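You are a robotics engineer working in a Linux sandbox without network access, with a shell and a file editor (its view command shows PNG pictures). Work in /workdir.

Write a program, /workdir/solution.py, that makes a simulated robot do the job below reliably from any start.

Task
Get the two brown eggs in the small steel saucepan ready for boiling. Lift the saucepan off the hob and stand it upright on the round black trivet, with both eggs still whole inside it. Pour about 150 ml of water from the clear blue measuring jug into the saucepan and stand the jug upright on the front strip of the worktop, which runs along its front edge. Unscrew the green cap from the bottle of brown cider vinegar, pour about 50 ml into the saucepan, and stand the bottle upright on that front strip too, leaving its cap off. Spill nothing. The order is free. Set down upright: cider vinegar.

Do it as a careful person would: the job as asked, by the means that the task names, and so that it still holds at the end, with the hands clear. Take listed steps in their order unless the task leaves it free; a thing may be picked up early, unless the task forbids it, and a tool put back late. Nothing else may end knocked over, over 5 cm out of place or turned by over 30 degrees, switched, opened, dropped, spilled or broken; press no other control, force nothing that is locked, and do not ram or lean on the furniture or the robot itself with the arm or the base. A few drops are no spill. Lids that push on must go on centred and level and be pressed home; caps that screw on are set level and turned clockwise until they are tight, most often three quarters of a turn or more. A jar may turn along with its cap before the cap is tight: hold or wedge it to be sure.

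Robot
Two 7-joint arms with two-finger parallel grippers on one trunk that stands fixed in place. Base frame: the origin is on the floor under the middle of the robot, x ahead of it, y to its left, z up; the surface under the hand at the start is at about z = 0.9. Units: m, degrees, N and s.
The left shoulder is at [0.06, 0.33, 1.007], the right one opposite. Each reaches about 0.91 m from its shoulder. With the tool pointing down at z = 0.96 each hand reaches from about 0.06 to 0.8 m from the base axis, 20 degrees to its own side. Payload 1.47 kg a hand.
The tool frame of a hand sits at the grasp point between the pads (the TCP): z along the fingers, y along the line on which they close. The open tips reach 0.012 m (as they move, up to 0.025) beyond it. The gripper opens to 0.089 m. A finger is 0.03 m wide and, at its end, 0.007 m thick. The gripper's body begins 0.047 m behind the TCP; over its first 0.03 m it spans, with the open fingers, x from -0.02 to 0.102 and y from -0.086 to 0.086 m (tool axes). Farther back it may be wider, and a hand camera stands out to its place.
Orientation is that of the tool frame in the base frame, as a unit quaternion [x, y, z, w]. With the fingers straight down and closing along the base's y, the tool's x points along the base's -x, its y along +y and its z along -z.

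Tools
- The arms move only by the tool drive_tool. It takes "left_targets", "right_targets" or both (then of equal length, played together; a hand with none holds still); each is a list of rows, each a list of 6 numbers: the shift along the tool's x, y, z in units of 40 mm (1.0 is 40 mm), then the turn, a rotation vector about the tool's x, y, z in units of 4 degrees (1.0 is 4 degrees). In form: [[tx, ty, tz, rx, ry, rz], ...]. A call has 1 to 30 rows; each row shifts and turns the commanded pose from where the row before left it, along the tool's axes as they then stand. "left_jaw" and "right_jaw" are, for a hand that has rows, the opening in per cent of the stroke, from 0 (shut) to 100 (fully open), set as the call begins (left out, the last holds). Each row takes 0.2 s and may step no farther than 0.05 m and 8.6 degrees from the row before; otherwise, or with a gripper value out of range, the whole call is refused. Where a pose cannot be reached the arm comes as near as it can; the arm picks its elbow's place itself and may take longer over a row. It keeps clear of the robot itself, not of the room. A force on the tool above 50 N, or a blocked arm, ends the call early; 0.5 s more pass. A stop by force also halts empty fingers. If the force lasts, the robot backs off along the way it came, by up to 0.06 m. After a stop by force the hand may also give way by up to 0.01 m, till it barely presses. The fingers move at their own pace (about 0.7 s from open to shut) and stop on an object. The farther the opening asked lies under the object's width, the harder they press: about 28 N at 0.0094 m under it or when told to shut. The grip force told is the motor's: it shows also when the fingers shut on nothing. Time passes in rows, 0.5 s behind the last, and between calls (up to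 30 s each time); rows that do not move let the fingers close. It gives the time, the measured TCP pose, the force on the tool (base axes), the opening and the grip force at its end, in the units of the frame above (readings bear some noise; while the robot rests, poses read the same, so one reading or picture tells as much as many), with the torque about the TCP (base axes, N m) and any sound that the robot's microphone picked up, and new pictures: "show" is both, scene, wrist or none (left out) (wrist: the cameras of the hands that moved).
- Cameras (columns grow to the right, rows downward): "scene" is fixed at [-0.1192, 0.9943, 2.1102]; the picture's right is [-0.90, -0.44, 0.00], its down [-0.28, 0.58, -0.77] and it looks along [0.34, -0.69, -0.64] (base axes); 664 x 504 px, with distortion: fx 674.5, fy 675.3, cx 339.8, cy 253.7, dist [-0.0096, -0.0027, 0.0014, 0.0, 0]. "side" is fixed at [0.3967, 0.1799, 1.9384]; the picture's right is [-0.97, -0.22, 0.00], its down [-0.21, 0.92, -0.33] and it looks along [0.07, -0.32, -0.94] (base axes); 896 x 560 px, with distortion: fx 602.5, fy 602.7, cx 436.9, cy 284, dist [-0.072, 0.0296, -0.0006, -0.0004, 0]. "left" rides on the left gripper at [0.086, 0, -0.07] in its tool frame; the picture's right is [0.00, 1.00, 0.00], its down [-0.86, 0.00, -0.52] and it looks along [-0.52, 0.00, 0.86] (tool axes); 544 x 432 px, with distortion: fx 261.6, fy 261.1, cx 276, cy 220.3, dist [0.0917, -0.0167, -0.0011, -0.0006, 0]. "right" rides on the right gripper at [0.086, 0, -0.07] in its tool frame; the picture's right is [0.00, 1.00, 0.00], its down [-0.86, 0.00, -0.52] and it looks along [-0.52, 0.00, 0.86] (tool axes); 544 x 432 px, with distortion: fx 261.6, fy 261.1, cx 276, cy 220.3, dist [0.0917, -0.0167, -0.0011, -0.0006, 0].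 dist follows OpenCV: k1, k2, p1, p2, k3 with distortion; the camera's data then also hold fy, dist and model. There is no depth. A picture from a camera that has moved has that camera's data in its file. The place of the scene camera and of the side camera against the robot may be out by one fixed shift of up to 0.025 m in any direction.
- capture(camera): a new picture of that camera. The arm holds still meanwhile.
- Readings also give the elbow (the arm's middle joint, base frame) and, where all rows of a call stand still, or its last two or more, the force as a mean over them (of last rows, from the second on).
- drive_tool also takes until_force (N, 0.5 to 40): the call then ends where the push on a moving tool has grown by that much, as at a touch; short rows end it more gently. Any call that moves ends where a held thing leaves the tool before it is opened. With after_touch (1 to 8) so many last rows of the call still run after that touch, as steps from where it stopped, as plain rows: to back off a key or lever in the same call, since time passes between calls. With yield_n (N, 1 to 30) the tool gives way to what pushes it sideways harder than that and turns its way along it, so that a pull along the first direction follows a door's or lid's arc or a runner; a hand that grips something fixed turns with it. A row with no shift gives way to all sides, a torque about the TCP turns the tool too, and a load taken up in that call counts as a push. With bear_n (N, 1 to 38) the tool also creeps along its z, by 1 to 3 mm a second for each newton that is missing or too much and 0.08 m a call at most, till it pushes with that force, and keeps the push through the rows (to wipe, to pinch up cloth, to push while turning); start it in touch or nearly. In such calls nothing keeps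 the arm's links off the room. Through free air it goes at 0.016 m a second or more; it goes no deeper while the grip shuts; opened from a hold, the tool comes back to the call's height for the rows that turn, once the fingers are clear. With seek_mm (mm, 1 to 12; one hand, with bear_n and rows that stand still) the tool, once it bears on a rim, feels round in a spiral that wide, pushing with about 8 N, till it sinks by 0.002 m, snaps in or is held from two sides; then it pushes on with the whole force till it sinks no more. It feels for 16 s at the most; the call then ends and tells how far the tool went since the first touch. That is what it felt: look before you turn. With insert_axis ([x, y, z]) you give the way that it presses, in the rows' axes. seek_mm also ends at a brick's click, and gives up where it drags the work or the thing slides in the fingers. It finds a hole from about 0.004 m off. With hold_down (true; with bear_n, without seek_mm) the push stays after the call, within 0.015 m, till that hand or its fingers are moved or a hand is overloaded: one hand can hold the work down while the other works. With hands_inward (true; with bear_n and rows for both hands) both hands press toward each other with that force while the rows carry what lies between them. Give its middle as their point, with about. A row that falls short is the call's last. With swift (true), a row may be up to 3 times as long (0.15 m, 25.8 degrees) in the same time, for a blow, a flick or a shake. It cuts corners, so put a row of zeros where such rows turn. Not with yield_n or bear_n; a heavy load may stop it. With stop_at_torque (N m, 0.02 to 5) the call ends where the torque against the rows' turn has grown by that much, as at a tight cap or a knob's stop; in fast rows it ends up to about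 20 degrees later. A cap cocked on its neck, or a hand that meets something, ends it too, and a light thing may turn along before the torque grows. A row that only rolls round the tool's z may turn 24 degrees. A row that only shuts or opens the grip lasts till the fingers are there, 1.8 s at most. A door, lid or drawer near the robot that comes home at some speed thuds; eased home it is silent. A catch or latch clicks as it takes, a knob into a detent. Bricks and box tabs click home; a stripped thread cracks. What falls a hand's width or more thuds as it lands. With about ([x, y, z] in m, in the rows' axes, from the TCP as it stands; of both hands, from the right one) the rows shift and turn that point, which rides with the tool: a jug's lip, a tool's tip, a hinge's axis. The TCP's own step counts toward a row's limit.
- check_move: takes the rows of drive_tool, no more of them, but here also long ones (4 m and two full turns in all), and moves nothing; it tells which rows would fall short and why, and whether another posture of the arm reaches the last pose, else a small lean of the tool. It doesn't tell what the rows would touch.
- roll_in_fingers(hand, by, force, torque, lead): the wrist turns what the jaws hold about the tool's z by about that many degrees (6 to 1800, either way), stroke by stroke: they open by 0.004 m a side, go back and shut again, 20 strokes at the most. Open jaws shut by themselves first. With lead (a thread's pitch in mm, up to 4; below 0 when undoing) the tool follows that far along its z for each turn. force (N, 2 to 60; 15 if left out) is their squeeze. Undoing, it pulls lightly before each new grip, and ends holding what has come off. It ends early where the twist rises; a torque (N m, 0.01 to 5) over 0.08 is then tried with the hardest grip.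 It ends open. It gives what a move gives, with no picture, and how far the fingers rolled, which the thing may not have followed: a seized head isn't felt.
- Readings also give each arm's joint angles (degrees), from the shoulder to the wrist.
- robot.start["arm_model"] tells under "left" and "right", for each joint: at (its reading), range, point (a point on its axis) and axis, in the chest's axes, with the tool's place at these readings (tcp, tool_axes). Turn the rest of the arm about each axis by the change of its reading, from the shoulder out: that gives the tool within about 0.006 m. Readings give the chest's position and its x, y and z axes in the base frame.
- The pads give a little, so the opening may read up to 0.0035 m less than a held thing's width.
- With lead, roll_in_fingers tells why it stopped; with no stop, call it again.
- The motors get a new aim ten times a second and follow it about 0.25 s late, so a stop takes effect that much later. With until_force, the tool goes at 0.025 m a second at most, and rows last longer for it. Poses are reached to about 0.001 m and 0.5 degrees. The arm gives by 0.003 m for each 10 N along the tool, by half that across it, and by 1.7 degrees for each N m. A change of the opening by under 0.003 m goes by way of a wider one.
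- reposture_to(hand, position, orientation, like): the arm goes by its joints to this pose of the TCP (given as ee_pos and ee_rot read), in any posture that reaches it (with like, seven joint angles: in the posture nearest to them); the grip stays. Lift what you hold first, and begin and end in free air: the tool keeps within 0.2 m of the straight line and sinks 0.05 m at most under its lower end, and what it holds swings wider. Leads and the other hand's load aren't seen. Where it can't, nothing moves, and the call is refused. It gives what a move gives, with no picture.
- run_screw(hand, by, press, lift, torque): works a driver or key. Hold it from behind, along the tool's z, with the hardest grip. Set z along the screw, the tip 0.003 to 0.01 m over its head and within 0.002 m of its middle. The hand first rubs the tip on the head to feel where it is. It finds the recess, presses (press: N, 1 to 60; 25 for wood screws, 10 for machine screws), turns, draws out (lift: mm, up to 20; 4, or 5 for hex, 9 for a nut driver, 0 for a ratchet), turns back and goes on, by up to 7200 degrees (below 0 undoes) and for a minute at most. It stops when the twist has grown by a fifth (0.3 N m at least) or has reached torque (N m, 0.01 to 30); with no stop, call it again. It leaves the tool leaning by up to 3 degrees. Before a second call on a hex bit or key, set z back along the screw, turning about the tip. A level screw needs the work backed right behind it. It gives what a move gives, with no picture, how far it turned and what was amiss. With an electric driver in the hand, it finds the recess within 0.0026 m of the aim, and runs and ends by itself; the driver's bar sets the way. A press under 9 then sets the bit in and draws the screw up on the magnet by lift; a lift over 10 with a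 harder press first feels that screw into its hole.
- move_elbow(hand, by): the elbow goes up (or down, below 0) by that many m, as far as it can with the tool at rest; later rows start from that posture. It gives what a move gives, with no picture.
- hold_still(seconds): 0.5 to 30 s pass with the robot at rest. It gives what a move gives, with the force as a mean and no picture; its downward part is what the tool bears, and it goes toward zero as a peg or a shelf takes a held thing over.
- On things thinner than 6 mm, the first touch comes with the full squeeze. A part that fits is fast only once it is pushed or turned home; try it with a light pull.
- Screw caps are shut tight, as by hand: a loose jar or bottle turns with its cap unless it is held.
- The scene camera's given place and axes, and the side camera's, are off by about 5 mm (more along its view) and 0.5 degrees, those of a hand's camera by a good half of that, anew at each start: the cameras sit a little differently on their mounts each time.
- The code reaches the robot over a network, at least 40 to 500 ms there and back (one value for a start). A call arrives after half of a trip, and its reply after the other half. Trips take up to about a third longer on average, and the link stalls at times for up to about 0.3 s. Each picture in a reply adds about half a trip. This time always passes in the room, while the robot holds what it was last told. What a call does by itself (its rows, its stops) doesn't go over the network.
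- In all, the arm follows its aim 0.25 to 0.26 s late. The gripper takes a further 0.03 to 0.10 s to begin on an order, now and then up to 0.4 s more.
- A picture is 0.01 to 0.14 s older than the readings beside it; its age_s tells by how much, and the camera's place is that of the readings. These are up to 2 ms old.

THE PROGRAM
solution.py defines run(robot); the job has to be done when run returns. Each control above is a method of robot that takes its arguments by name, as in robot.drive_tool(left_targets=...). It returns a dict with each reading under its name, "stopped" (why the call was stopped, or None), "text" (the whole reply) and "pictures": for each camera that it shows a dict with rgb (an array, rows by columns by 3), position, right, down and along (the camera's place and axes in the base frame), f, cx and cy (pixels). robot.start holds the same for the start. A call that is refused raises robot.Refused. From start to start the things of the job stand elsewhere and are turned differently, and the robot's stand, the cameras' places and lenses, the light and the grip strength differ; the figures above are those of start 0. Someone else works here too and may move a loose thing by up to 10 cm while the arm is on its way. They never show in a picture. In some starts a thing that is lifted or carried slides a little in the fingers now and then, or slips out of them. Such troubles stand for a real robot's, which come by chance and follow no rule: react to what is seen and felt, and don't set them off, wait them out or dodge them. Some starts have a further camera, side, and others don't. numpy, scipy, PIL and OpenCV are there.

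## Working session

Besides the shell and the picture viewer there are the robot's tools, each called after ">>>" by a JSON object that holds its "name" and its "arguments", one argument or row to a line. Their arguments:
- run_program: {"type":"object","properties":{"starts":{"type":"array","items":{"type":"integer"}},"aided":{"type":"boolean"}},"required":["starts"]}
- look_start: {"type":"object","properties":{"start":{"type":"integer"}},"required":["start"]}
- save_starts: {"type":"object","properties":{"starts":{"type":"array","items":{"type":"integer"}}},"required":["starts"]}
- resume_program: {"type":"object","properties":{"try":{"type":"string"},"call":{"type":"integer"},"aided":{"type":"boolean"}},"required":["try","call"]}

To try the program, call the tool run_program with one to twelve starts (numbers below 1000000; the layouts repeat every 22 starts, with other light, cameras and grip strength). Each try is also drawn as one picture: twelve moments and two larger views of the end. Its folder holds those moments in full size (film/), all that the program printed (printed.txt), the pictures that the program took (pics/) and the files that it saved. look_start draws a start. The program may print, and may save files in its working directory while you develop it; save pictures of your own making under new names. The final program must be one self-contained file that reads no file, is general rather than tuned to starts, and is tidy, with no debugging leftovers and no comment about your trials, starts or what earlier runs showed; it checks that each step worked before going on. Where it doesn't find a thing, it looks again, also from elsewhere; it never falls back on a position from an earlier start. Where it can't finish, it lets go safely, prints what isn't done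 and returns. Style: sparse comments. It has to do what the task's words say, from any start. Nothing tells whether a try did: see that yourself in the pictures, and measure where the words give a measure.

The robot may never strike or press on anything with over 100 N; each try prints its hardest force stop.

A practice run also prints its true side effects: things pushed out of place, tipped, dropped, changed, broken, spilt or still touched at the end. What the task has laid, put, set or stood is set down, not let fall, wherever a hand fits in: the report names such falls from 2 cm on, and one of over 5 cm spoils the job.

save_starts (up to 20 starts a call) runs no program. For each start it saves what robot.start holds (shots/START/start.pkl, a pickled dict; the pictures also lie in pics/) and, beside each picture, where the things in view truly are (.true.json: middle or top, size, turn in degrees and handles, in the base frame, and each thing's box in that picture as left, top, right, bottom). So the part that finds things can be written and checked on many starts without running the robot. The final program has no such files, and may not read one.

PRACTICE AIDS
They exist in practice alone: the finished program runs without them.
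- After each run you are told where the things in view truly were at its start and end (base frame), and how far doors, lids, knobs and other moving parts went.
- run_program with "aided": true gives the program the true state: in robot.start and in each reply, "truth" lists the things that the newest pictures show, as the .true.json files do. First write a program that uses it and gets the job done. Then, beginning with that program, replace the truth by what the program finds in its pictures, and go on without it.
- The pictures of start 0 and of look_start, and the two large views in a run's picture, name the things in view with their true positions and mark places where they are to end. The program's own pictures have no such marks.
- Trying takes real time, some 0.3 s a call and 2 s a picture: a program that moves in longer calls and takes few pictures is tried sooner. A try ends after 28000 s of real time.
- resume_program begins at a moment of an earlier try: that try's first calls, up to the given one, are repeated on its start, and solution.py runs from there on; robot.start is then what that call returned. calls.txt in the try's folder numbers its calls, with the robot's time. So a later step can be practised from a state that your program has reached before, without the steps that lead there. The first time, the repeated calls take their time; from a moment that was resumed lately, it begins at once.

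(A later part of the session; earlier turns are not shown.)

```bash
cd /workdir; ls -la; wc -l src/* *.py
```

```text
total 92
drwxr-xr-x  9 agent agent 4096 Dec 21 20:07 .
drwxr-xr-x 22 root  root  4096 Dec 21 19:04 ..
-rw-r--r--  1 agent agent 5073 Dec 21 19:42 exp.py
-rw-r--r--  1 agent agent 1467 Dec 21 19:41 fake.py
-rw-r--r--  1 agent agent 1765 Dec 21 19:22 kin.py
-rw-r--r--  1 agent agent 2833 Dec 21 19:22 lib0.py
-rw-r--r--  1 agent agent  729 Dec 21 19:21 mont.py
drwxr-xr-x  2 agent agent 4096 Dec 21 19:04 pics
drwxr-xr-x  7 agent agent 4096 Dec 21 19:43 runs
drwxr-xr-x 42 agent agent 4096 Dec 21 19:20 shots
-rw-r--r--  1 agent agent 7906 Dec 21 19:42 solution.py
drwxr-xr-x  2 agent agent 4096 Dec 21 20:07 src
drwxr-xr-x  3 agent agent 4096 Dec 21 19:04 start0
-rw-r--r--  1 agent agent 1235 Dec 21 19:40 t1.py
-rw-r--r--  1 agent agent  215 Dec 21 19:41 t2.py
-rw-r--r--  1 agent agent  880 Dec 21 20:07 t3.py
-rw-r--r--  1 agent agent  898 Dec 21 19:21 tab.py
drwxr-xr-x  2 agent agent 4096 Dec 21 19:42 tmp
drwxr-xr-x  2 agent agent 4096 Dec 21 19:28 v
-rw-r--r--  1 agent agent 1988 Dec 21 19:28 vis.py
  411 src/core.py
   68 exp.py
   26 fake.py
   37 kin.py
   50 lib0.py
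   15 mont.py
  118 solution.py
   10 t1.py
    6 t2.py
   14 t3.py
   14 tab.py
   29 vis.py
  798 total
```

```bash
cd /workdir; cat src/core.py
```

```text
"""Uncap the vinegar, stand the saucepan on the trivet, then add water and vinegar by weight."""
from collections import namedtuple
from itertools import product

import cv2
import numpy as np
from scipy.spatial.transform import Rotation

UP = np.array([0.0, 0.0, 1.0])
HANDS = ("right", "left")
OTHER = {"right": "left", "left": "right"}

# Heights in m. Depths are counted from the worktop's front edge.
WORKTOP = 0.9
TRIVET_TOP = WORKTOP + 0.018
HOB_TOP = WORKTOP + 0.05
CLEAR_HEIGHT = WORKTOP + 0.32
STRIP_MIDDLE = 0.13
LEDGES = ((0.0, WORKTOP), (0.29, WORKTOP + 0.03), (0.345, HOB_TOP + 0.003), (0.72, 2.5))
OVERHANGS = ((0.31, 1.66), (0.46, 1.42))

TRIVET_RADIUS = 0.09
PAN_RADIUS, PAN_HEIGHT, PAN_LENGTH = 0.075, 0.078, 0.231
JUG_RADIUS, JUG_FOOT, JUG_HEIGHT, JUG_SPOUT = 0.06, 0.049, 0.145, 0.072
BOTTLE_PROFILE = ((0.0, 0.033), (0.14, 0.033), (0.2, 0.015), (0.233, 0.014))
BOTTLE_RADIUS, BOTTLE_HEIGHT = 0.033, 0.233
CAP_RADIUS, CAP_HEIGHT, CAP_TOP = 0.016, 0.018, 0.236


class Trouble(Exception):
    """A step did not go as planned."""


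# ---------------------------------------------------------------- geometry

def way(heading):
    a = np.radians(heading)
    return np.stack([np.cos(a), np.sin(a), np.zeros_like(a)], -1)


def bearing(v):
    return float(np.degrees(np.arctan2(v[1], v[0])))


def wrap(degrees):
    return (degrees + 180) % 360 - 180


def shift(x=0.0, y=0.0, z=0.0):
    pose = np.eye(4)
    pose[:3, 3] = x, y, z
    return pose


def turn(axis, degrees):
    c, s = np.cos(np.radians(degrees)), np.sin(np.radians(degrees))
    i, j = {"x": (1, 2), "y": (2, 0), "z": (0, 1)}[axis]
    pose = np.eye(4)
    pose[i, i], pose[i, j], pose[j, i], pose[j, j] = c, -s, s, c
    return pose


def standing(xy, z, yaw=0.0):
    return shift(xy[0], xy[1], z) @ turn("z", yaw)


def yaw_of(pose):
    return bearing(pose[:3, 0])


def pointing(heading, pitch):
    """Tool axes with the fingers along the heading, pitched down, and the camera uppermost."""
    return turn("z", heading) @ turn("y", 90 + pitch) @ turn("z", 180)


def raised(pose, by):
    return shift(z=by) @ pose


def at_height(pose, z):
    return raised(pose, z - pose[2, 3])


def carried(pose, points):
    return points @ np.swapaxes(pose[..., :3, :3], -1, -2) + pose[..., None, :3, 3]


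def rotation_vectors(matrices):
    m = matrices
    v = np.stack([m[..., 2, 1] - m[..., 1, 2], m[..., 0, 2] - m[..., 2, 0], m[..., 1, 0] - m[..., 0, 1]], -1) / 2
    sine = np.linalg.norm(v, axis=-1, keepdims=True)
    cosine = (np.trace(m, axis1=-2, axis2=-1)[..., None] - 1) / 2
    return v * np.arctan2(sine, cosine) / np.maximum(sine, 1e-12)


def difference(a, b):
    """Shift and rotation vector, in base axes, that take the poses a to b."""
    return b[..., :3, 3] - a[..., :3, 3], rotation_vectors(b[..., :3, :3] @ np.swapaxes(a[..., :3, :3], -1, -2))


def apart(a, b):
    move, spin = difference(a, b)
    return np.linalg.norm(move, axis=-1), np.degrees(np.linalg.norm(spin, axis=-1))


def between(a, b, part):
    move, spin = difference(a, b)
    pose = a.copy()
    pose[..., :3, 3] += move * part
    pose[..., :3, :3] = Rotation.from_rotvec(spin * part).as_matrix() @ a[..., :3, :3]
    return pose


def ring(radius, z, count=16):
    return way(np.arange(count) * 360 / count) * radius + UP * z


def lathe(profile, levels):
    heights, radii = np.transpose(profile)
    return np.vstack([ring(np.interp(z, heights, radii), z) for z in np.linspace(0, heights[-1], levels)])


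def pan_handle(reach):
    """Points on the middle line of the saucepan's handle, which lies along the pan's x."""
    reach = np.asarray(reach, float)
    return np.stack([reach, 0 * reach, 0.06 + 0.15 * (reach - 0.078)], -1)


# ---------------------------------------------------------------- the arms and the room

# Spheres (x, y, z, radius) in the tool frame; the last two are the fingers.
HAND_SPHERES = np.array([
    [0, 0, -0.247, 0.055], [0, 0, -0.19, 0.048], [0, 0, -0.14, 0.048], [0.012, 0, -0.09, 0.046],
    [0.086, 0, -0.07, 0.024], [0, 0.055, -0.064, 0.028], [0, -0.055, -0.064, 0.028],
    [0, 0.035, -0.012, 0.024], [0, -0.035, -0.012, 0.024]])
ARM_RADII = np.r_[0.07, 0.065, 0.075, 0.06, 0.06, 0.07, 0.068, HAND_SPHERES[:, 3]]
FIRST_WRIST_SPHERE = 5
POSTURE_SEEDS = np.array([[a, -25, b, 110, c, d, 0] for a, b in ((-20, 30), (20, 0), (60, -35), (95, -75))
                          for c, d in ((0, 85), (0, -35), (90, 60), (-90, 60))], float)


class Arm:
    """Kinematics of one arm, for many postures at once."""

    def __init__(self, model, start):
        chest, axes = np.array(start["chest position"]), np.array(start["chest axes"])
        self.at = np.array(model["at"])
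        self.low, self.high = np.transpose(model["range"])
        self.points = chest + np.array(model["point"]) @ axes
        self.axes = np.array(model["axis"]) @ axes
        self.axes /= np.linalg.norm(self.axes, axis=1, keepdims=True)
        self.skews = np.cross(np.eye(3)[None], self.axes[:, None])
        self.tool = shift(*(chest + np.array(model["tcp"]) @ axes))
        self.tool[:3, :3] = (np.array(model["tool_axes"]) @ axes).T
        self.shoulder = self.points[0]

    def forward(self, q):
        angles = np.radians(q - self.at)[..., None, None]
        pose = np.tile(np.eye(4), (len(q), 1, 1))
        rotation, offset = pose[:, :3, :3], pose[:, :3, 3]
        points, axes = [], []
        for i, skew in enumerate(self.skews):
            points.append(rotation @ self.points[i] + offset)
            axes.append(rotation @ self.axes[i])
            rotation = rotation @ (np.eye(3) + np.sin(angles[:, i]) * skew + (1 - np.cos(angles[:, i])) * (skew @ skew))
            offset = points[-1] - rotation @ self.points[i]
        pose[:, :3, :3], pose[:, :3, 3] = rotation, offset
        return pose @ self.tool, np.stack(points, 1), np.stack(axes, 1)

    def solve(self, goals, q, rounds):
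        """Least joint motion toward the goals, as the controller makes it; also gives what is left."""
        for remaining in range(rounds, -1, -1):
            tool, points, axes = self.forward(q)
            move, spin = difference(tool, goals)
            error = np.hstack([move, 0.3 * spin])
            if not remaining:
                return q, np.linalg.norm(error, axis=1)
            jacobian = np.concatenate([np.cross(axes, tool[:, None, :3, 3] - points), 0.3 * axes], 2)
            normal = np.swapaxes(jacobian, 1, 2) @ jacobian + 1e-4 * np.eye(6)
            step = (jacobian @ np.linalg.solve(normal, error[..., None]))[..., 0]
            q = q + np.degrees(step * np.minimum(1, 0.5 / (np.abs(step).max(1, keepdims=True) + 1e-9)))

    def spheres(self, q):
        tool, points, axes = self.forward(q)
        shoulder, elbow, wrist = points[:, 1], points[:, 3], points[:, 4]
        back = axes[:, 4] * np.sign(np.sum(axes[:, 4] * (elbow - wrist), 1, keepdims=True))
        links = [shoulder, (shoulder + points[:, 2]) / 2, elbow, wrist + 0.26 * back, wrist + 0.17 * back,
                 wrist + 0.08 * back, wrist]
        return np.concatenate([np.stack(links, 1), carried(tool, HAND_SPHERES[:, :3])], 1), tool


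class Room:
    """What has been found so far: the worktop's edge and a pose for each thing, at its foot.

    The saucepan's and the jug's x axes point along their handles.
    """

    def __init__(self):
        self.edge = None
        self.things = {}

    def posts(self, skip=()):
        """The things as upright cylinders (x, y, radius, top)."""
        shapes = {
            "trivet": [(0, TRIVET_RADIUS, TRIVET_TOP - WORKTOP)],
            "pan": [(0, PAN_RADIUS, PAN_HEIGHT)] + [(r, 0.013, 0.092) for r in np.arange(0.085, 0.225, 0.015)],
            "jug": [(0, JUG_RADIUS, JUG_HEIGHT), (0.07, 0.014, 0.138), (0.089, 0.014, 0.138), (-0.047, 0.025, JUG_HEIGHT)],
            "bottle": [(0, BOTTLE_RADIUS, 0.17), (0, 0.02, CAP_TOP)],
            "cap": [(0, CAP_RADIUS, CAP_HEIGHT)]}
        posts = [(*(pose[:2, 3] + x * pose[:2, 0]), radius, pose[2, 3] + top)
                 for name, pose in self.things.items() if name not in skip for x, radius, top in shapes[name]]
        return np.array(posts or [(9.0, 9.0, 0.0, 0.0)])

    def gap_to_things(self, points, skip=()):
        posts = self.posts(skip)
        out = np.hypot(points[..., :1] - posts[:, 0], points[..., 1:2] - posts[:, 1]) - posts[:, 2]
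        return np.hypot(np.maximum(out, 0), np.maximum(points[..., 2:] - posts[:, 3], 0)).min(-1)

    def gap_to_furniture(self, points):
        x, z = points[..., 0], points[..., 2]
        if self.edge is None:
            return np.hypot(np.maximum(0.2 - x, 0), np.maximum(z - WORKTOP - CAP_TOP, 0))
        gaps = [np.hypot(np.maximum(self.edge + d - x, 0), np.maximum(z - top, 0)) for d, top in LEDGES]
        gaps += [np.hypot(np.maximum(self.edge + d - x, 0), np.maximum(under - z, 0)) for d, under in OVERHANGS]
        return np.min(gaps, 0)

    def lift_needed(self, points, skip, margin):
        """How far each set of points must rise to pass over all that stands there."""
        posts = self.posts(skip)
        out = np.hypot(points[..., :1] - posts[:, 0], points[..., 1:2] - posts[:, 1]) - posts[:, 2]
        floor = (posts[:, 3] - 4 * np.maximum(out - 0.012, 0)).max(-1)
        for depth, top in LEDGES[:3]:
            floor = np.maximum(floor, top - 4 * np.maximum(self.edge + depth - 0.012 - points[..., 0], 0) * (depth > 0))
        return (floor + margin - points[..., 2]).max(-1)


def gap_to_robot(points, shoulder):
    """Clearance from the camera mast, its head and the arm's own column."""
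    x, y, z = np.moveaxis(points, -1, 0)
    mast = np.hypot(x + 0.13, y) - 0.05
    head = np.linalg.norm(np.maximum([x - 0.06, np.abs(y) - 0.13, 1.52 - z], 0), axis=0)
    column = np.hypot(np.hypot(x - shoulder[0], y - shoulder[1]), np.maximum(z - shoulder[2], 0)) - 0.07
    column[..., :FIRST_WRIST_SPHERE] = 1.0
    return np.minimum(np.minimum(mast, head), column)


# An option for the planner: key poses of the tool, a cost of its own and whatever describes it.
Option = namedtuple("Option", "route cost choice")
Plan = namedtuple("Plan", "cost hand option posture")


class Planner:
    """Rehearses routes on the arm model and ranks them by clearance and by ease for the joints."""

    def __init__(self, body, room):
        self.body, self.room = body, room

    def strain(self, hand, q, skip, load=None):
        arm, other = self.body.arms[hand], OTHER[hand]
        spheres, tool = arm.spheres(q)
        partner = self.body.arms[other].spheres(self.body.joints(other)[None])[0][0]
        to_partner = (np.linalg.norm(spheres[:, :, None] - partner, axis=-1) - ARM_RADII).min(-1)
        to_furniture = self.room.gap_to_furniture(spheres)
        to_furniture[:, -2:] += 0.03
        gap = np.min([to_furniture, to_partner, self.room.gap_to_things(spheres, skip),
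                      gap_to_robot(spheres, arm.shoulder) + 0.01], 0)
        gap = (gap - ARM_RADII).min(1)
        if load is not None:
            gap = np.minimum(gap, self.room.gap_to_things(carried(tool, load), skip).min(1) + 0.003)
        slack = np.minimum(q - arm.low, arm.high - q).min(1)
        bend = q[:, 3] - 24
        strain = (6 * np.exp(-gap / 0.015) + 6 * np.exp(-slack / 10) + 4 * np.exp(-bend / 12)
                  + 4 * np.exp(-(spheres[:, 2, 2] - 0.98) / 0.05))
        return np.where((gap > 0.004) & (slack > 4) & (bend > 4), strain, np.inf)

    def entries(self, hand, poses, skip):
        """Postures for each first pose, with the strain of going there by the joints."""
        arm, now = self.body.arms[hand], self.body.joints(hand)
        unique, inverse = np.unique(poses.round(5), axis=0, return_inverse=True)
        seeds = np.vstack([now, POSTURE_SEEDS])
        q, left = arm.solve(np.repeat(unique, len(seeds), 0), np.tile(seeds, (len(unique), 1)), 25)
        q = wrap(q)
        strain = np.where(left < 0.001, 0.0, np.inf)
        for part in np.linspace(1, 0.1, 10):
            alive = np.isfinite(strain)
            strain[alive] = np.maximum(strain[alive], self.strain(hand, now + (q[alive] - now) * part, skip))
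        strain += np.abs(q - now).max(1) / 300
        slots = inverse.reshape(-1, 1) * len(seeds) + np.arange(len(seeds))
        return np.repeat(np.arange(len(poses)), len(seeds)), q[slots.ravel()], strain[slots.ravel()]

    def rank(self, hand, options, skip=(), load=None, carry=(0, 99), enter=True):
        """Plans, best first. With enter, the arm may take any posture at the route's first pose.

        load: points in the tool frame, one set per option, held between the route's poses in carry.
        """
        if not options:
            return []
        arm = self.body.arms[hand]
        routes = np.array([option.route if enter else [self.body.pose(hand), *option.route] for option in options])
        if enter:
            index, q, extra = self.entries(hand, routes[:, 0], ())
        else:
            index, extra = np.arange(len(options)), np.zeros(len(options))
            q = np.tile(self.body.joints(hand), (len(options), 1))
        first, worst, jerk = q, np.zeros(len(q)), np.zeros(len(q))
        for leg in range(routes.shape[1] - 1):
            length, angle = apart(routes[:, leg], routes[:, leg + 1])
            steps = int(np.ceil(max(length.max() / 0.04, angle.max() / 10, 1)))
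            span = np.maximum(np.maximum(length / 0.04, angle / 10) / steps, 0.25)
            for step in range(1, steps + 1):
                alive = np.isfinite(worst + extra)
                index, q, first, worst, jerk, extra = (a[alive] for a in (index, q, first, worst, jerk, extra))
                if not len(index):
                    return []
                before = q
                q, left = arm.solve(between(routes[:, leg], routes[:, leg + 1], step / steps)[index], q, 3)
                held = np.array(load)[index] if load is not None and carry[0] <= leg < carry[1] else None
                worst = np.maximum(worst, np.where(left < 0.002, self.strain(hand, q, skip, held), np.inf))
                jerk = np.maximum(jerk, np.abs(q - before).max(1) / span[index])
        costs = worst + 0.5 * extra + (jerk / 25) ** 2 + np.array([option.cost for option in options])[index]
        return [Plan(costs[i], hand, options[index[i]], first[i]) for i in np.argsort(costs)[:12] if np.isfinite(costs[i])]


# ---------------------------------------------------------------- motion

class Body:
    """The robot's controls, in terms of tool poses."""

    def __init__(self, robot):
        self.robot, self.reading = robot, robot.start
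        self.arms = {hand: Arm(robot.start["arm_model"][hand], robot.start) for hand in HANDS}

    def pose(self, hand):
        pose = shift(*self.reading[hand + "_ee_pos"])
        pose[:3, :3] = Rotation.from_quat(self.reading[hand + "_ee_rot"]).as_matrix()
        return pose

    def joints(self, hand):
        return np.array(self.reading[hand + "_joint angles"], float)

    def width(self, hand):
        return self.reading[hand + "_grip_width"]

    def call(self, control, **arguments):
        self.reading = getattr(self.robot, control)(**arguments)
        return self.reading

    def picture(self, camera):
        return self.robot.capture(camera=camera)["pictures"][camera]

    def weigh(self, hand, seconds):
        return -self.call("hold_still", seconds=seconds)[hand + "_mean force"][2]

    def jaw(self, hand, opening, **options):
        self.call("drive_tool", **{hand + "_targets": [[0.0] * 6], hand + "_jaw": opening}, **options)
        return self.width(hand)

    def follow(self, hand, route, step=0.04, swing=7.5, gentle=False, jaw=None, **options):
        """Goes through the poses at no more than step m and swing degrees a row; tells why it stopped early."""
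        keys = np.array([self.pose(hand), *route])
        length, angle = apart(keys[:-1], keys[1:])
        marks = np.r_[0, np.cumsum(np.maximum(np.maximum(length / step, angle / swing), 1e-6))]
        ramp = min(4, marks[-1]) if gentle else 0
        count = max(int(np.ceil(marks[-1] + ramp)), 1)
        beats = np.arange(count) + 0.5
        pace = np.minimum(np.minimum(beats, count - beats) / max(ramp, 0.5), 1)
        poses = []
        for mark in np.cumsum(pace) / pace.sum() * marks[-1]:
            leg = min(np.searchsorted(marks, mark) - 1, len(route) - 1)
            poses.append(between(keys[leg], keys[leg + 1], (mark - marks[leg]) / (marks[leg + 1] - marks[leg])))
        if jaw is not None:
            options[hand + "_jaw"] = jaw
        last = keys[0]
        for begin in range(0, count, 30):
            rows = []
            for pose in poses[begin:begin + 30]:
                move, spin = difference(last, pose)
                rows.append(np.r_[move @ last[:3, :3] / 0.04, np.degrees(spin @ last[:3, :3]) / 4].tolist())
                last = pose
            stopped = self.call("drive_tool", **{hand + "_targets": rows}, **options)["stopped"]
            if stopped:
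                return stopped
            off, twist = apart(self.pose(hand), last)
            if off > 0.012 or twist > 4:
                return "the arm fell short"
        return None

    def go(self, hand, *route, **options):
        stopped = self.follow(hand, route, **options)
        if stopped:
            raise Trouble(f"{hand} hand: {stopped}")

    def go_exactly(self, hand, pose, **options):
        self.go(hand, pose, **options)
        off, twist = apart(self.pose(hand), pose)
        if off > 0.0015 or twist > 0.7:
            self.go(hand, pose)

    def enter(self, plans):
        """Takes the posture of the best plan that the robot accepts, and returns that plan."""
        for plan in plans:
            pose = plan.option.route[0]
            try:
                self.call("reposture_to", hand=plan.hand, position=pose[:3, 3].tolist(),
                          orientation=Rotation.from_matrix(pose[:3, :3]).as_quat().tolist(), like=plan.posture.tolist())
            except self.robot.Refused:
                continue
            if self.reading["stopped"] or apart(self.pose(plan.hand), pose)[0] > 0.015:
                raise Trouble(f"{plan.hand} arm did not get to its posture")
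            return plan
        raise Trouble("no clear way for the arm")
```

```bash
cd /workdir; cat fake.py; cat tab.py; cat vis.py; cat mont.py
```

```text
import pickle, numpy as np
from kin import *
from tab import truth
class Fake:
    class Refused(Exception): pass
    def __init__(s,n,verbose=True):
        s.start=pickle.load(open(f'shots/{n}/start.pkl','rb')); s.start['truth']=list(truth(n).values()); s.t=0; s.v=verbose
        s.K={h:Kin(s.start['arm_model'][h]) for h in('left','right')}; s.q={h:np.array(s.start[h+'_joint angles']) for h in s.K}
        s.c={h:s.K[h].fk(s.q[h])[:2] for h in s.K}
    def reply(s):
        r=dict(s.start); r['time']=s.t
        for h in s.K:
            p,R,P,A=s.K[h].fk(s.q[h]); r[h+'_ee_pos']=p; r[h+'_ee_rot']=Rot.from_matrix(R).as_quat(); r[h+'_joint angles']=[float(v) for v in s.q[h].round(0)]; r[h+'_mean force']=[0,0,0]
        return r
    def drive_tool(s,**k):
        for h in s.K:
            worst=0
            for row in k.get(h+'_targets',[]):
                p,R=s.c[h]; s.c[h]=(p+R@np.array(row[:3])*0.04,R@Rot.from_rotvec(np.radians(row[3:])*4).as_matrix())
                s.q[h],e=s.K[h].ik(*s.c[h],s.q[h]); worst=max(worst,e); s.t+=0.2
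            if h+'_targets' in k and s.v:
                P=s.K[h].fk(s.q[h])[2]; print('   ',h,s.c[h][0].round(3),s.q[h].round(0),'elb',P[3].round(2),'wr',P[4].round(2),'BAD %.3f'%worst if worst>0.002 else '')
        s.t+=0.8; return s.reply()
    def hold_still(s,seconds): s.t+=seconds+0.9; return s.reply()
    def capture(s,camera): s.t+=0.4; return s.reply()
    def roll_in_fingers(s,**k): return s.reply()
import json,glob,pickle,sys,os
def truth(s):
    T={}
    for f in glob.glob(f'shots/{s}/pics/*.true.json'):
        for t in json.load(open(f))['things']: T[t['name']]=t
    return T
if __name__=='__main__':
  for s in sorted(int(x) for x in os.listdir('shots')):
    T=truth(s); d=pickle.load(open(f'shots/{s}/start.pkl','rb'))
    print(s, list(d['pictures']), d['left_ee_pos'], d['right_ee_pos'], d['chest position'])
    for n in ['small saucepan','trivet','measuring jug','cider vinegar bottle','lid','front worktop strip']:
        t=T.get(n)
        if t: print('   ',n[:12].ljust(12), t.get('centre',t.get('top')), t['size'], t['yaw'], t.get('foot_top_z'), t.get('handles'))
    print('    other', [n for n in T if n not in ['small saucepan','trivet','measuring jug','cider vinegar bottle','lid','front worktop strip'] and 'knob' not in n], [T[n]['centre'] for n in T if 'knob' in n][:1])
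import numpy as np, cv2, pickle, glob
from lib0 import *
def proj(pic,P):
    P=np.asarray(P,float); d=P-pic['position']
    z=d@pic['along']; x=d@pic['right']/z; y=d@pic['down']/z
    k1,k2,p1,p2,k3=pic['dist']; r=x*x+y*y; g=1+r*(k1+r*(k2+r*k3))
    return np.stack([pic['cx']+pic['f']*(x*g+2*p1*x*y+p2*(r+2*x*x)),pic['cy']+pic['fy']*(y*g+p1*(r+2*y*y)+2*p2*x*y)],-1)
def ray(pic,uv):
    K=np.array([[pic['f'],0,pic['cx']],[0,pic['fy'],pic['cy']],[0,0,1]])
    n=cv2.undistortPointsIter(np.asarray(uv,float).reshape(-1,1,2),K,np.array(pic['dist'],float),None,None,(3,30,1e-9)).reshape(-1,2)
    return n[:,:1]*pic['right']+n[:,1:]*pic['down']+pic['along']
def onplane(pic,uv,p,n):
    d=ray(pic,uv); return pic['position']+d*(((np.asarray(p)-pic['position'])@n)/(d@n))[:,None]
def rect(pic,o,ex,ey,xr,yr,res):
    xs=np.arange(xr[0],xr[1],res); ys=np.arange(yr[1],yr[0],-res)
    P=np.asarray(o)+xs[None,:,None]*np.asarray(ex)+ys[:,None,None]*np.asarray(ey)
    uv=proj(pic,P).astype(np.float32)
    return cv2.remap(pic['rgb'][...,::-1].copy(),uv[...,0],uv[...,1],cv2.INTER_CUBIC)
def grid(im,xr,yr,res,step=0.01):
    im=im.copy(); ov=im.copy()
    for k in range(int(np.ceil(xr[0]/step)),int(xr[1]/step)+1):
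        u=int(round((k*step-xr[0])/res)); cv2.line(ov,(u,0),(u,im.shape[0]),(0,255,255) if k%5==0 else (255,255,255),1)
        if k%2==0: cv2.putText(im,str(k),(u+1,10),0,0.35,(0,0,255),1);cv2.putText(ov,str(k),(u+1,10),0,0.35,(0,0,255),1)
    for k in range(int(np.ceil(yr[0]/step)),int(yr[1]/step)+1):
        v=int(round((yr[1]-k*step)/res)); cv2.line(ov,(0,v),(im.shape[1],v),(0,255,255) if k%5==0 else (255,255,255),1)
        if k%2==0: cv2.putText(im,str(k),(0,v-1),0,0.35,(0,0,255),1);cv2.putText(ov,str(k),(0,v-1),0,0.35,(0,0,255),1)
    return cv2.addWeighted(im,0.72,ov,0.28,0)
def snaps(run): return [pickle.load(open(f,'rb')) for f in sorted(glob.glob(f'runs/{run}*/snap*.pkl'))]
def gr(pic,o,ex,ey,xr,yr,res): return grid(rect(pic,o,ex,ey,xr,yr,res),xr,yr,res)
import cv2,sys,numpy as np
def mont(files,out,cols,scale=1.0,crop=None,labels=None):
    ims=[]
    for i,f in enumerate(files):
        im=cv2.imread(f) if isinstance(f,str) else f.copy()
        if crop: im=im[crop[1]:crop[3],crop[0]:crop[2]]
        im=cv2.resize(im,None,fx=scale,fy=scale,interpolation=cv2.INTER_AREA if scale<1 else cv2.INTER_CUBIC)
        if labels: cv2.putText(im,str(labels[i]),(3,14),0,0.5,(0,255,255),1)
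        ims.append(im)
    h=max(i.shape[0] for i in ims); w=max(i.shape[1] for i in ims)
    rows=(len(ims)+cols-1)//cols
    M=np.zeros((rows*h,cols*w,3),np.uint8)
    for k,im in enumerate(ims):
        M[k//cols*h:k//cols*h+im.shape[0],k%cols*w:k%cols*w+im.shape[1]]=im
    cv2.imwrite(out,M)
```

View /workdir/start0/pics/000_side.png

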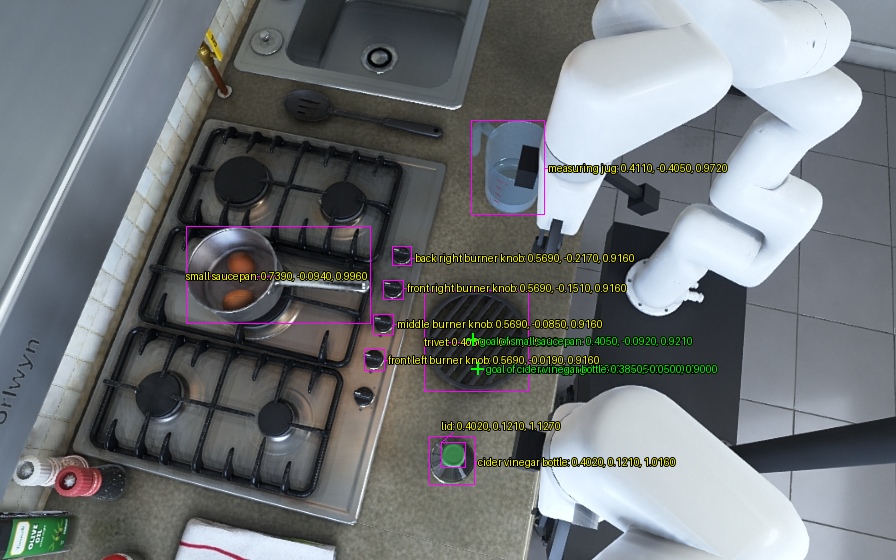

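```bash
cd /workdir; cat exp.py; cat lib0.py; ls runs/*; ls runs/005_start0/pics | head -80; cat runs/005_start0/calls.txt | head -80 | cut -c1-160
```

```text
import time
def rep(b,h,name,tag,sec=1):
    r=b.r.hold_still(seconds=sec); b.last=r; t=things(r).get(name,{})
    print(tag,'t',r['time'],'F',r[h+'_mean force'],'T',r[h+'_ft_torque'],'w',r[h+'_grip_width'],r[h+'_finger_force'],'|',t.get('centre'),t.get('yaw'),t.get('tilt'),'| err',b.pose(h)[0]-b.cmd[h][0],np.degrees(Rot.from_matrix(b.cmd[h][1].T@b.pose(h)[1]).as_rotvec()).round(1),int(time.time()-T0))
T0=time.time()
def cloud(prof):
    a=np.radians(np.arange(0,360,15)); return np.array([[r*np.cos(t),r*np.sin(t),z] for z in np.arange(0,prof[-1][0]+1e-3,prof[-1][0]/20) for r in [np.interp(z,*np.array(prof).T)] for t in a])
JUG=np.vstack([cloud([(0,.049),(.145,.06)]),[[.072,0,.145],[.064,0,.125]]]); BOT=cloud([(0,.033),(.14,.033),(.2,.014),(.233,.014)])
def pourpose(pts,lip,pan,hd,th,back):
    R=rot(UP,hd)@rot([0,1,0],th); xy=pan[:2]-dirv(hd)[:2]*back
    P=(pts-lip)@R.T; near=np.linalg.norm(P[:,:2]+xy-pan[:2],axis=1)<0.085
    z=max(pan[2]+0.078+0.015-P[near,2].min(initial=0),0.965-P[:,2].min())
    return np.r_[xy,z]-R@lip,R
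def run(robot):
    b=Bot(robot); T=things(robot.start); h='right'
    mode={0.2973:'c',0.3115:'b'}.get(robot.start['left_ee_pos'][0],'a'); print(mode)
    b.go(h,[0.35,-0.25,1.25],frame(90,90)); b.go(h,[0.4,-0.2,1.2],frame(0,80))
    b.go('left',[0.3,0.35,1.25],frame(-90,90))
    n='small saucepan'; t=T[n]; d=dirv(t['yaw']); c=np.array(t['centre'])*[1,1,0]-0.078*d+[0,0,0.95]; hd=t['yaw']+180
    p0={'a':44,'b':47,'c':41}[mode]
    r=0.11; R=frame(hd,p0); g=c+r*d+UP*(0.06+0.15*(r-0.078))
    b.go(h,g+0.05*UP,R,jaw=50); b.go(h,g,step=0.015); rep(b,h,n,'open')
    b.jaw(h,0)
    b.go(h,g+0.035*UP,step=0.007); rep(b,h,n,'lift')
    tilt=things(b.last)[n]['tilt']; 
    tr=np.array(T['trivet']['centre'])+[0,0,0.009]; h1=-10
    p1=40 if mode=='c' else p0-tilt
    b.go(h,g+0.02*UP,frame(hd,p1)); rep(b,h,n,'level')
    g1=tr-r*dirv(h1)+UP*(0.06+0.15*(r-0.078))
    b.go(h,g1+0.05*UP,frame(h1,p1),smooth=True,step=0.035); rep(b,h,n,'over')
    b.go(h,g1+0.01*UP,step=0.015)
    b.go(h,g1-0.01*UP,step=0.003,until_force=4); print(b.pose(h)[0]-g1); rep(b,h,n,'down')
    b.jaw(h,50); b.go(h,b.cmd[h][0]+0.1*UP); rep(b,h,n,'free'); pan=tr
    if mode in 'ac':
        n='measuring jug'; t=T[n]; d=dirv(t['yaw']); c=np.array(t['centre'])*[1,1,0]-0.0145*d+[0,0,0.9]; J=(c,rot(UP,t['yaw']+180))
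        if mode=='c':
            R=rot(np.cross(UP,d),4.7)@frame(t['yaw']+90,90); g=c+0.078*d+UP*0.108
            b.go(h,[0.4,-0.25,1.2],frame(30,80)); b.go(h,g-0.08*R[:,2],R,jaw=80); b.go(h,g,step=0.02)
        else:
            R=frame(t['yaw']+90,10); g=c+0.095*d+UP*0.08
            b.go(h,[0.4,-0.3,1.2],frame(30,70)); b.go(h,g-0.1*R[:,2]+0.1*UP,R,jaw=36); b.go(h,g-0.1*R[:,2]);  b.go(h,g,step=0.02)
        rep(b,h,n,'open'); b.jaw(h,0); rep(b,h,n,'shut')
        pts,lip,hd,back,ths=JUG,np.array([.072,0,.145]),140,0.035,(60,64,68,72,76,80)
        b.go('left',pan+[0.0,0.12,0.32],frame(-90,40))
    else:
        h='left'; n='cider vinegar bottle'; c=np.array(T[n]['centre'])*[1,1,0]+[0,0,0.9]
        R=frame(-75,10); g=c+0.09*UP; J=(c,rot(UP,-75+90))
        b.go(h,g-0.09*R[:,2]+0.08*UP,R); b.go(h,g-0.09*R[:,2]); b.go(h,g,step=0.02); b.jaw(h,0); rep(b,h,n,'shut')
        k='right'; b.go(k,[0.35,-0.1,1.22],frame(60,80)); b.go(k,c+0.275*UP,frame(105,90),jaw=55); b.snap(k); b.go(k,c+0.241*UP,step=0.015); b.snap(h)
        r=robot.roll_in_fingers(hand=k,by=-900,force=40,torque=2.5,lead=-3); b.last=r; b.sync(k); print(r['text'],int(time.time()-T0)); rep(b,k,'lid','rolled'); rep(b,h,n,'held')
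        b.go(k,b.cmd[k][0]+0.028*UP,step=0.007,until_force=8); rep(b,k,'lid','up'); b.snap(k)
        b.go(k,[0.38,-0.2,1.2],frame(90,90)); b.go(k,[0.45,-0.25,0.94]); b.go(k,[0.45,-0.25,0.905],step=0.003,until_force=3); rep(b,k,'lid','capdown'); b.jaw(k,55); b.go(k,[0.45,-0.25,1.1]); rep(b,k,'lid','capfree')
        b.go(k,pan+[0.0,-0.14,0.2],frame(90,15))
        pts,lip,hd,back,ths=BOT,np.array([.012,0,.233]),-100,0.025,(60,66,70,74,78,82)
        J=(c,rot(UP,-75-90)); hd=-120
    o='left' if h=='right' else 'right'
    gp,gR=J[1].T@(g-J[0]),J[1].T@R
    tool=lambda X:(X[0]+X[1]@gp,X[1]@gR)
    b.go(h,g+0.07*UP,step=0.012); rep(b,h,n,'lift',5)
    b.go(h,*tool(pourpose(pts,lip,pan,hd,0,0.09 if mode!='b' else 0.13)),smooth=True,step=0.03)
    b.play(h,[tool(pourpose(pts,lip,pan,hd,th,np.interp(th,[0,45],[0.09 if mode!='b' else 0.13,back]))) for th in np.linspace(0,52,21)[1:]]); rep(b,h,n,'52',3); last=52
    for th in ths:
        b.play(h,[tool(pourpose(pts,lip,pan,hd,a,back)) for a in np.linspace(last,th,5)[1:]]); last=th
        if th in ths[2::2]: b.snap(o)
        rep(b,h,n,str(th),2);rep(b,h,n,str(th),4)
    b.play(h,[tool(pourpose(pts,lip,pan,hd,th,np.interp(th,[0,45],[0.09 if mode!='b' else 0.13,back]))) for th in np.linspace(last,0,21)[1:]]); rep(b,h,n,'up',5)
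    b.go(h,g+0.07*UP,R,smooth=True); b.go(h,g+0.01*UP,step=0.015); b.go(h,g-0.01*UP,step=0.003,until_force=3); print(b.pose(h)[0]-g)
    b.jaw(h,{'a':36,'b':100,'c':80}[mode]); b.go(h,b.cmd[h][0]-0.09*R[:,2],step=0.02); rep(b,h,n,'free')
import numpy as np, cv2, pickle
from scipy.spatial.transform import Rotation as Rot
np.set_printoptions(precision=4,suppress=True,linewidth=160)
UP=np.array([0,0,1.])
def unit(v): v=np.asarray(v,float); return v/np.linalg.norm(v)
def dirv(a): return np.array([np.cos(np.radians(a)),np.sin(np.radians(a)),0])
def rot(axis,deg): return Rot.from_rotvec(unit(axis)*np.radians(deg)).as_matrix()
def frame(heading,pitch):
    """fingers point along heading, pitched down by pitch; camera on the upper/far side"""
    d=dirv(heading); c,s=np.cos(np.radians(pitch)),np.sin(np.radians(pitch))
    z=c*d-s*UP; x=s*d+c*UP
    return np.column_stack([x,np.cross(z,x),z])
class Bot:
    def __init__(s,robot):
        s.r=robot; s.last=robot.start; s.cmd={}; s.n=0
        for h in('left','right'): s.sync(h)
    def pose(s,h): return np.array(s.last[h+'_ee_pos']),Rot.from_quat(s.last[h+'_ee_rot']).as_matrix()
    def sync(s,h): s.cmd[h]=s.pose(h)
    def rows(s,h,poses):
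        p,R=s.cmd[h]; out=[]
        for q,Q in poses:
            out.append([float(v) for v in np.r_[R.T@(q-p)/0.04,np.degrees(Rot.from_matrix(R.T@Q).as_rotvec())/4]]); p,R=q,Q
        return out
    def play(s,h,poses,jaw=None,**kw):
        for i in range(0,len(poses),30):
            part=poses[i:i+30]; a={h+'_targets':s.rows(h,part)}
            if jaw is not None: a[h+'_jaw']=jaw
            s.last=s.r.drive_tool(**a,**kw); s.cmd[h]=part[-1]
            if s.last['stopped']:
                print('STOP',h,s.last['stopped']); s.sync(h); return False
        return True
    def line(s,h,q,Q=None,step=0.04,turn=7.5,smooth=False):
        p,R=s.cmd[h]; Q=R if Q is None else Q; q=np.asarray(q,float)
        w=Rot.from_matrix(Q@R.T).as_rotvec()
        n=max(np.linalg.norm(q-p)/step,np.degrees(np.linalg.norm(w))/turn,1)
        n=int(np.ceil(n*(1.57 if smooth else 1))); t=np.arange(1,n+1)/n
        if smooth: t=(1-np.cos(np.pi*t))/2
        return [(p+(q-p)*u,Rot.from_rotvec(w*u).as_matrix()@R) for u in t]
    def go(s,h,q,Q=None,step=0.04,turn=7.5,smooth=False,**kw):
        ok=s.play(h,s.line(h,q,Q,step,turn,smooth),**kw)
        p,R=s.pose(h); e=np.linalg.norm(p-s.cmd[h][0]); a=np.degrees(Rot.from_matrix(R.T@s.cmd[h][1]).magnitude())
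        if e>0.004 or a>2: print('off',h,round(e,4),round(a,1),s.last['text'].split('\n')[0:2])
        return ok
    def jaw(s,h,j): return s.play(h,[s.cmd[h]],jaw=j)
    def snap(s,cam,tag=''):
        r=s.r.capture(camera=cam); pic=r['pictures'][cam]
        pickle.dump(dict(pic=pic,truth=r.get('truth'),read={k:v for k,v in s.last.items() if k not in('pictures','text','arm_model')}),open(f'snap{s.n:03d}_{cam}_{tag}.pkl','wb')); s.n+=1
        return pic
    def q(s,h): return s.last[h+'_joint angles']
def things(r): return {t['name']:t for t in r['truth']} if isinstance(r['truth'],list) else r['truth']
runs/003_start0:
calls.txt
film
film.png
pics
printed.txt
snap000_right_a.pkl
snap001_right_jug.pkl
snap002_right_jug.pkl
snap003_right_jug.pkl
snap004_right_pan.pkl
snap005_right_pan.pkl
snap006_right_pan.pkl
snap007_right_pan.pkl
snap008_left_bot.pkl
snap009_left_bot.pkl
snap010_scene_.pkl
solution.py

runs/004_start0:
calls.txt
film
film.png
pics
printed.txt
snap000_side_.pkl
snap001_right_.pkl
snap002_side_.pkl
snap003_right_.pkl
snap004_right_.pkl
snap005_side_.pkl
solution.py

runs/005_start0:
calls.txt
film
film.png
pics
printed.txt
snap000_left_.pkl
snap001_left_.pkl
solution.py

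runs/005_start22:
calls.txt
film
film.png
pics
printed.txt
snap000_right_.pkl
snap001_left_.pkl
snap002_right_.pkl
snap003_right_.pkl
snap004_right_.pkl
solution.py

runs/005_start44:
calls.txt
film
film.png
pics
printed.txt
snap000_left_.pkl
snap001_left_.pkl
solution.py
000_left.json
000_left.png
000_right.json
000_right.png
000_scene.json
000_scene.png
000_side.json
000_side.png
054_left.json
054_left.png
063_left.json
063_left.png
1 3.2 s drive_tool
2 6.8 s drive_tool
3 10.2 s drive_tool
4 13.6 s drive_tool
5 15.4 s drive_tool
6 17.3 s hold_still
7 18.6 s drive_tool
8 20.6 s drive_tool
9 22.5 s hold_still
10 24.4 s drive_tool
11 26.3 s hold_still
12 31.7 s drive_tool
13 33.7 s hold_still
14 35.3 s drive_tool
15 37.0 s drive_tool
16 38.9 s hold_still
17 40.2 s drive_tool
18 42.4 s drive_tool
19 44.3 s hold_still
20 47.5 s drive_tool
21 49.7 s drive_tool
22 51.3 s drive_tool
23 53.2 s hold_still
24 55.2 s drive_tool
25 57.2 s hold_still
26 59.9 s drive_tool
27 62.0 s drive_tool
28 67.9 s hold_still
29 71.2 s drive_tool
30 76.1 s drive_tool
31 80.0 s hold_still
32 81.8 s drive_tool
33 84.7 s hold_still
34 89.6 s hold_still
35 91.3 s drive_tool
36 94.2 s hold_still
37 99.2 s hold_still
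38 100.9 s drive_tool
39 101.4 s capture
40 104.5 s hold_still
41 109.4 s hold_still
42 111.1 s drive_tool
43 114.0 s hold_still
44 118.9 s hold_still
45 120.6 s drive_tool
46 121.0 s capture
47 124.1 s hold_still
48 129.0 s hold_still
49 130.8 s drive_tool
50 133.7 s hold_still
51 138.6 s hold_still
52 144.2 s drive_tool
53 150.2 s hold_still
54 153.6 s drive_tool
55 155.5 s drive_tool
56 157.6 s drive_tool
57 159.0 s drive_tool
58 161.0 s drive_tool
59 163.0 s hold_still
```

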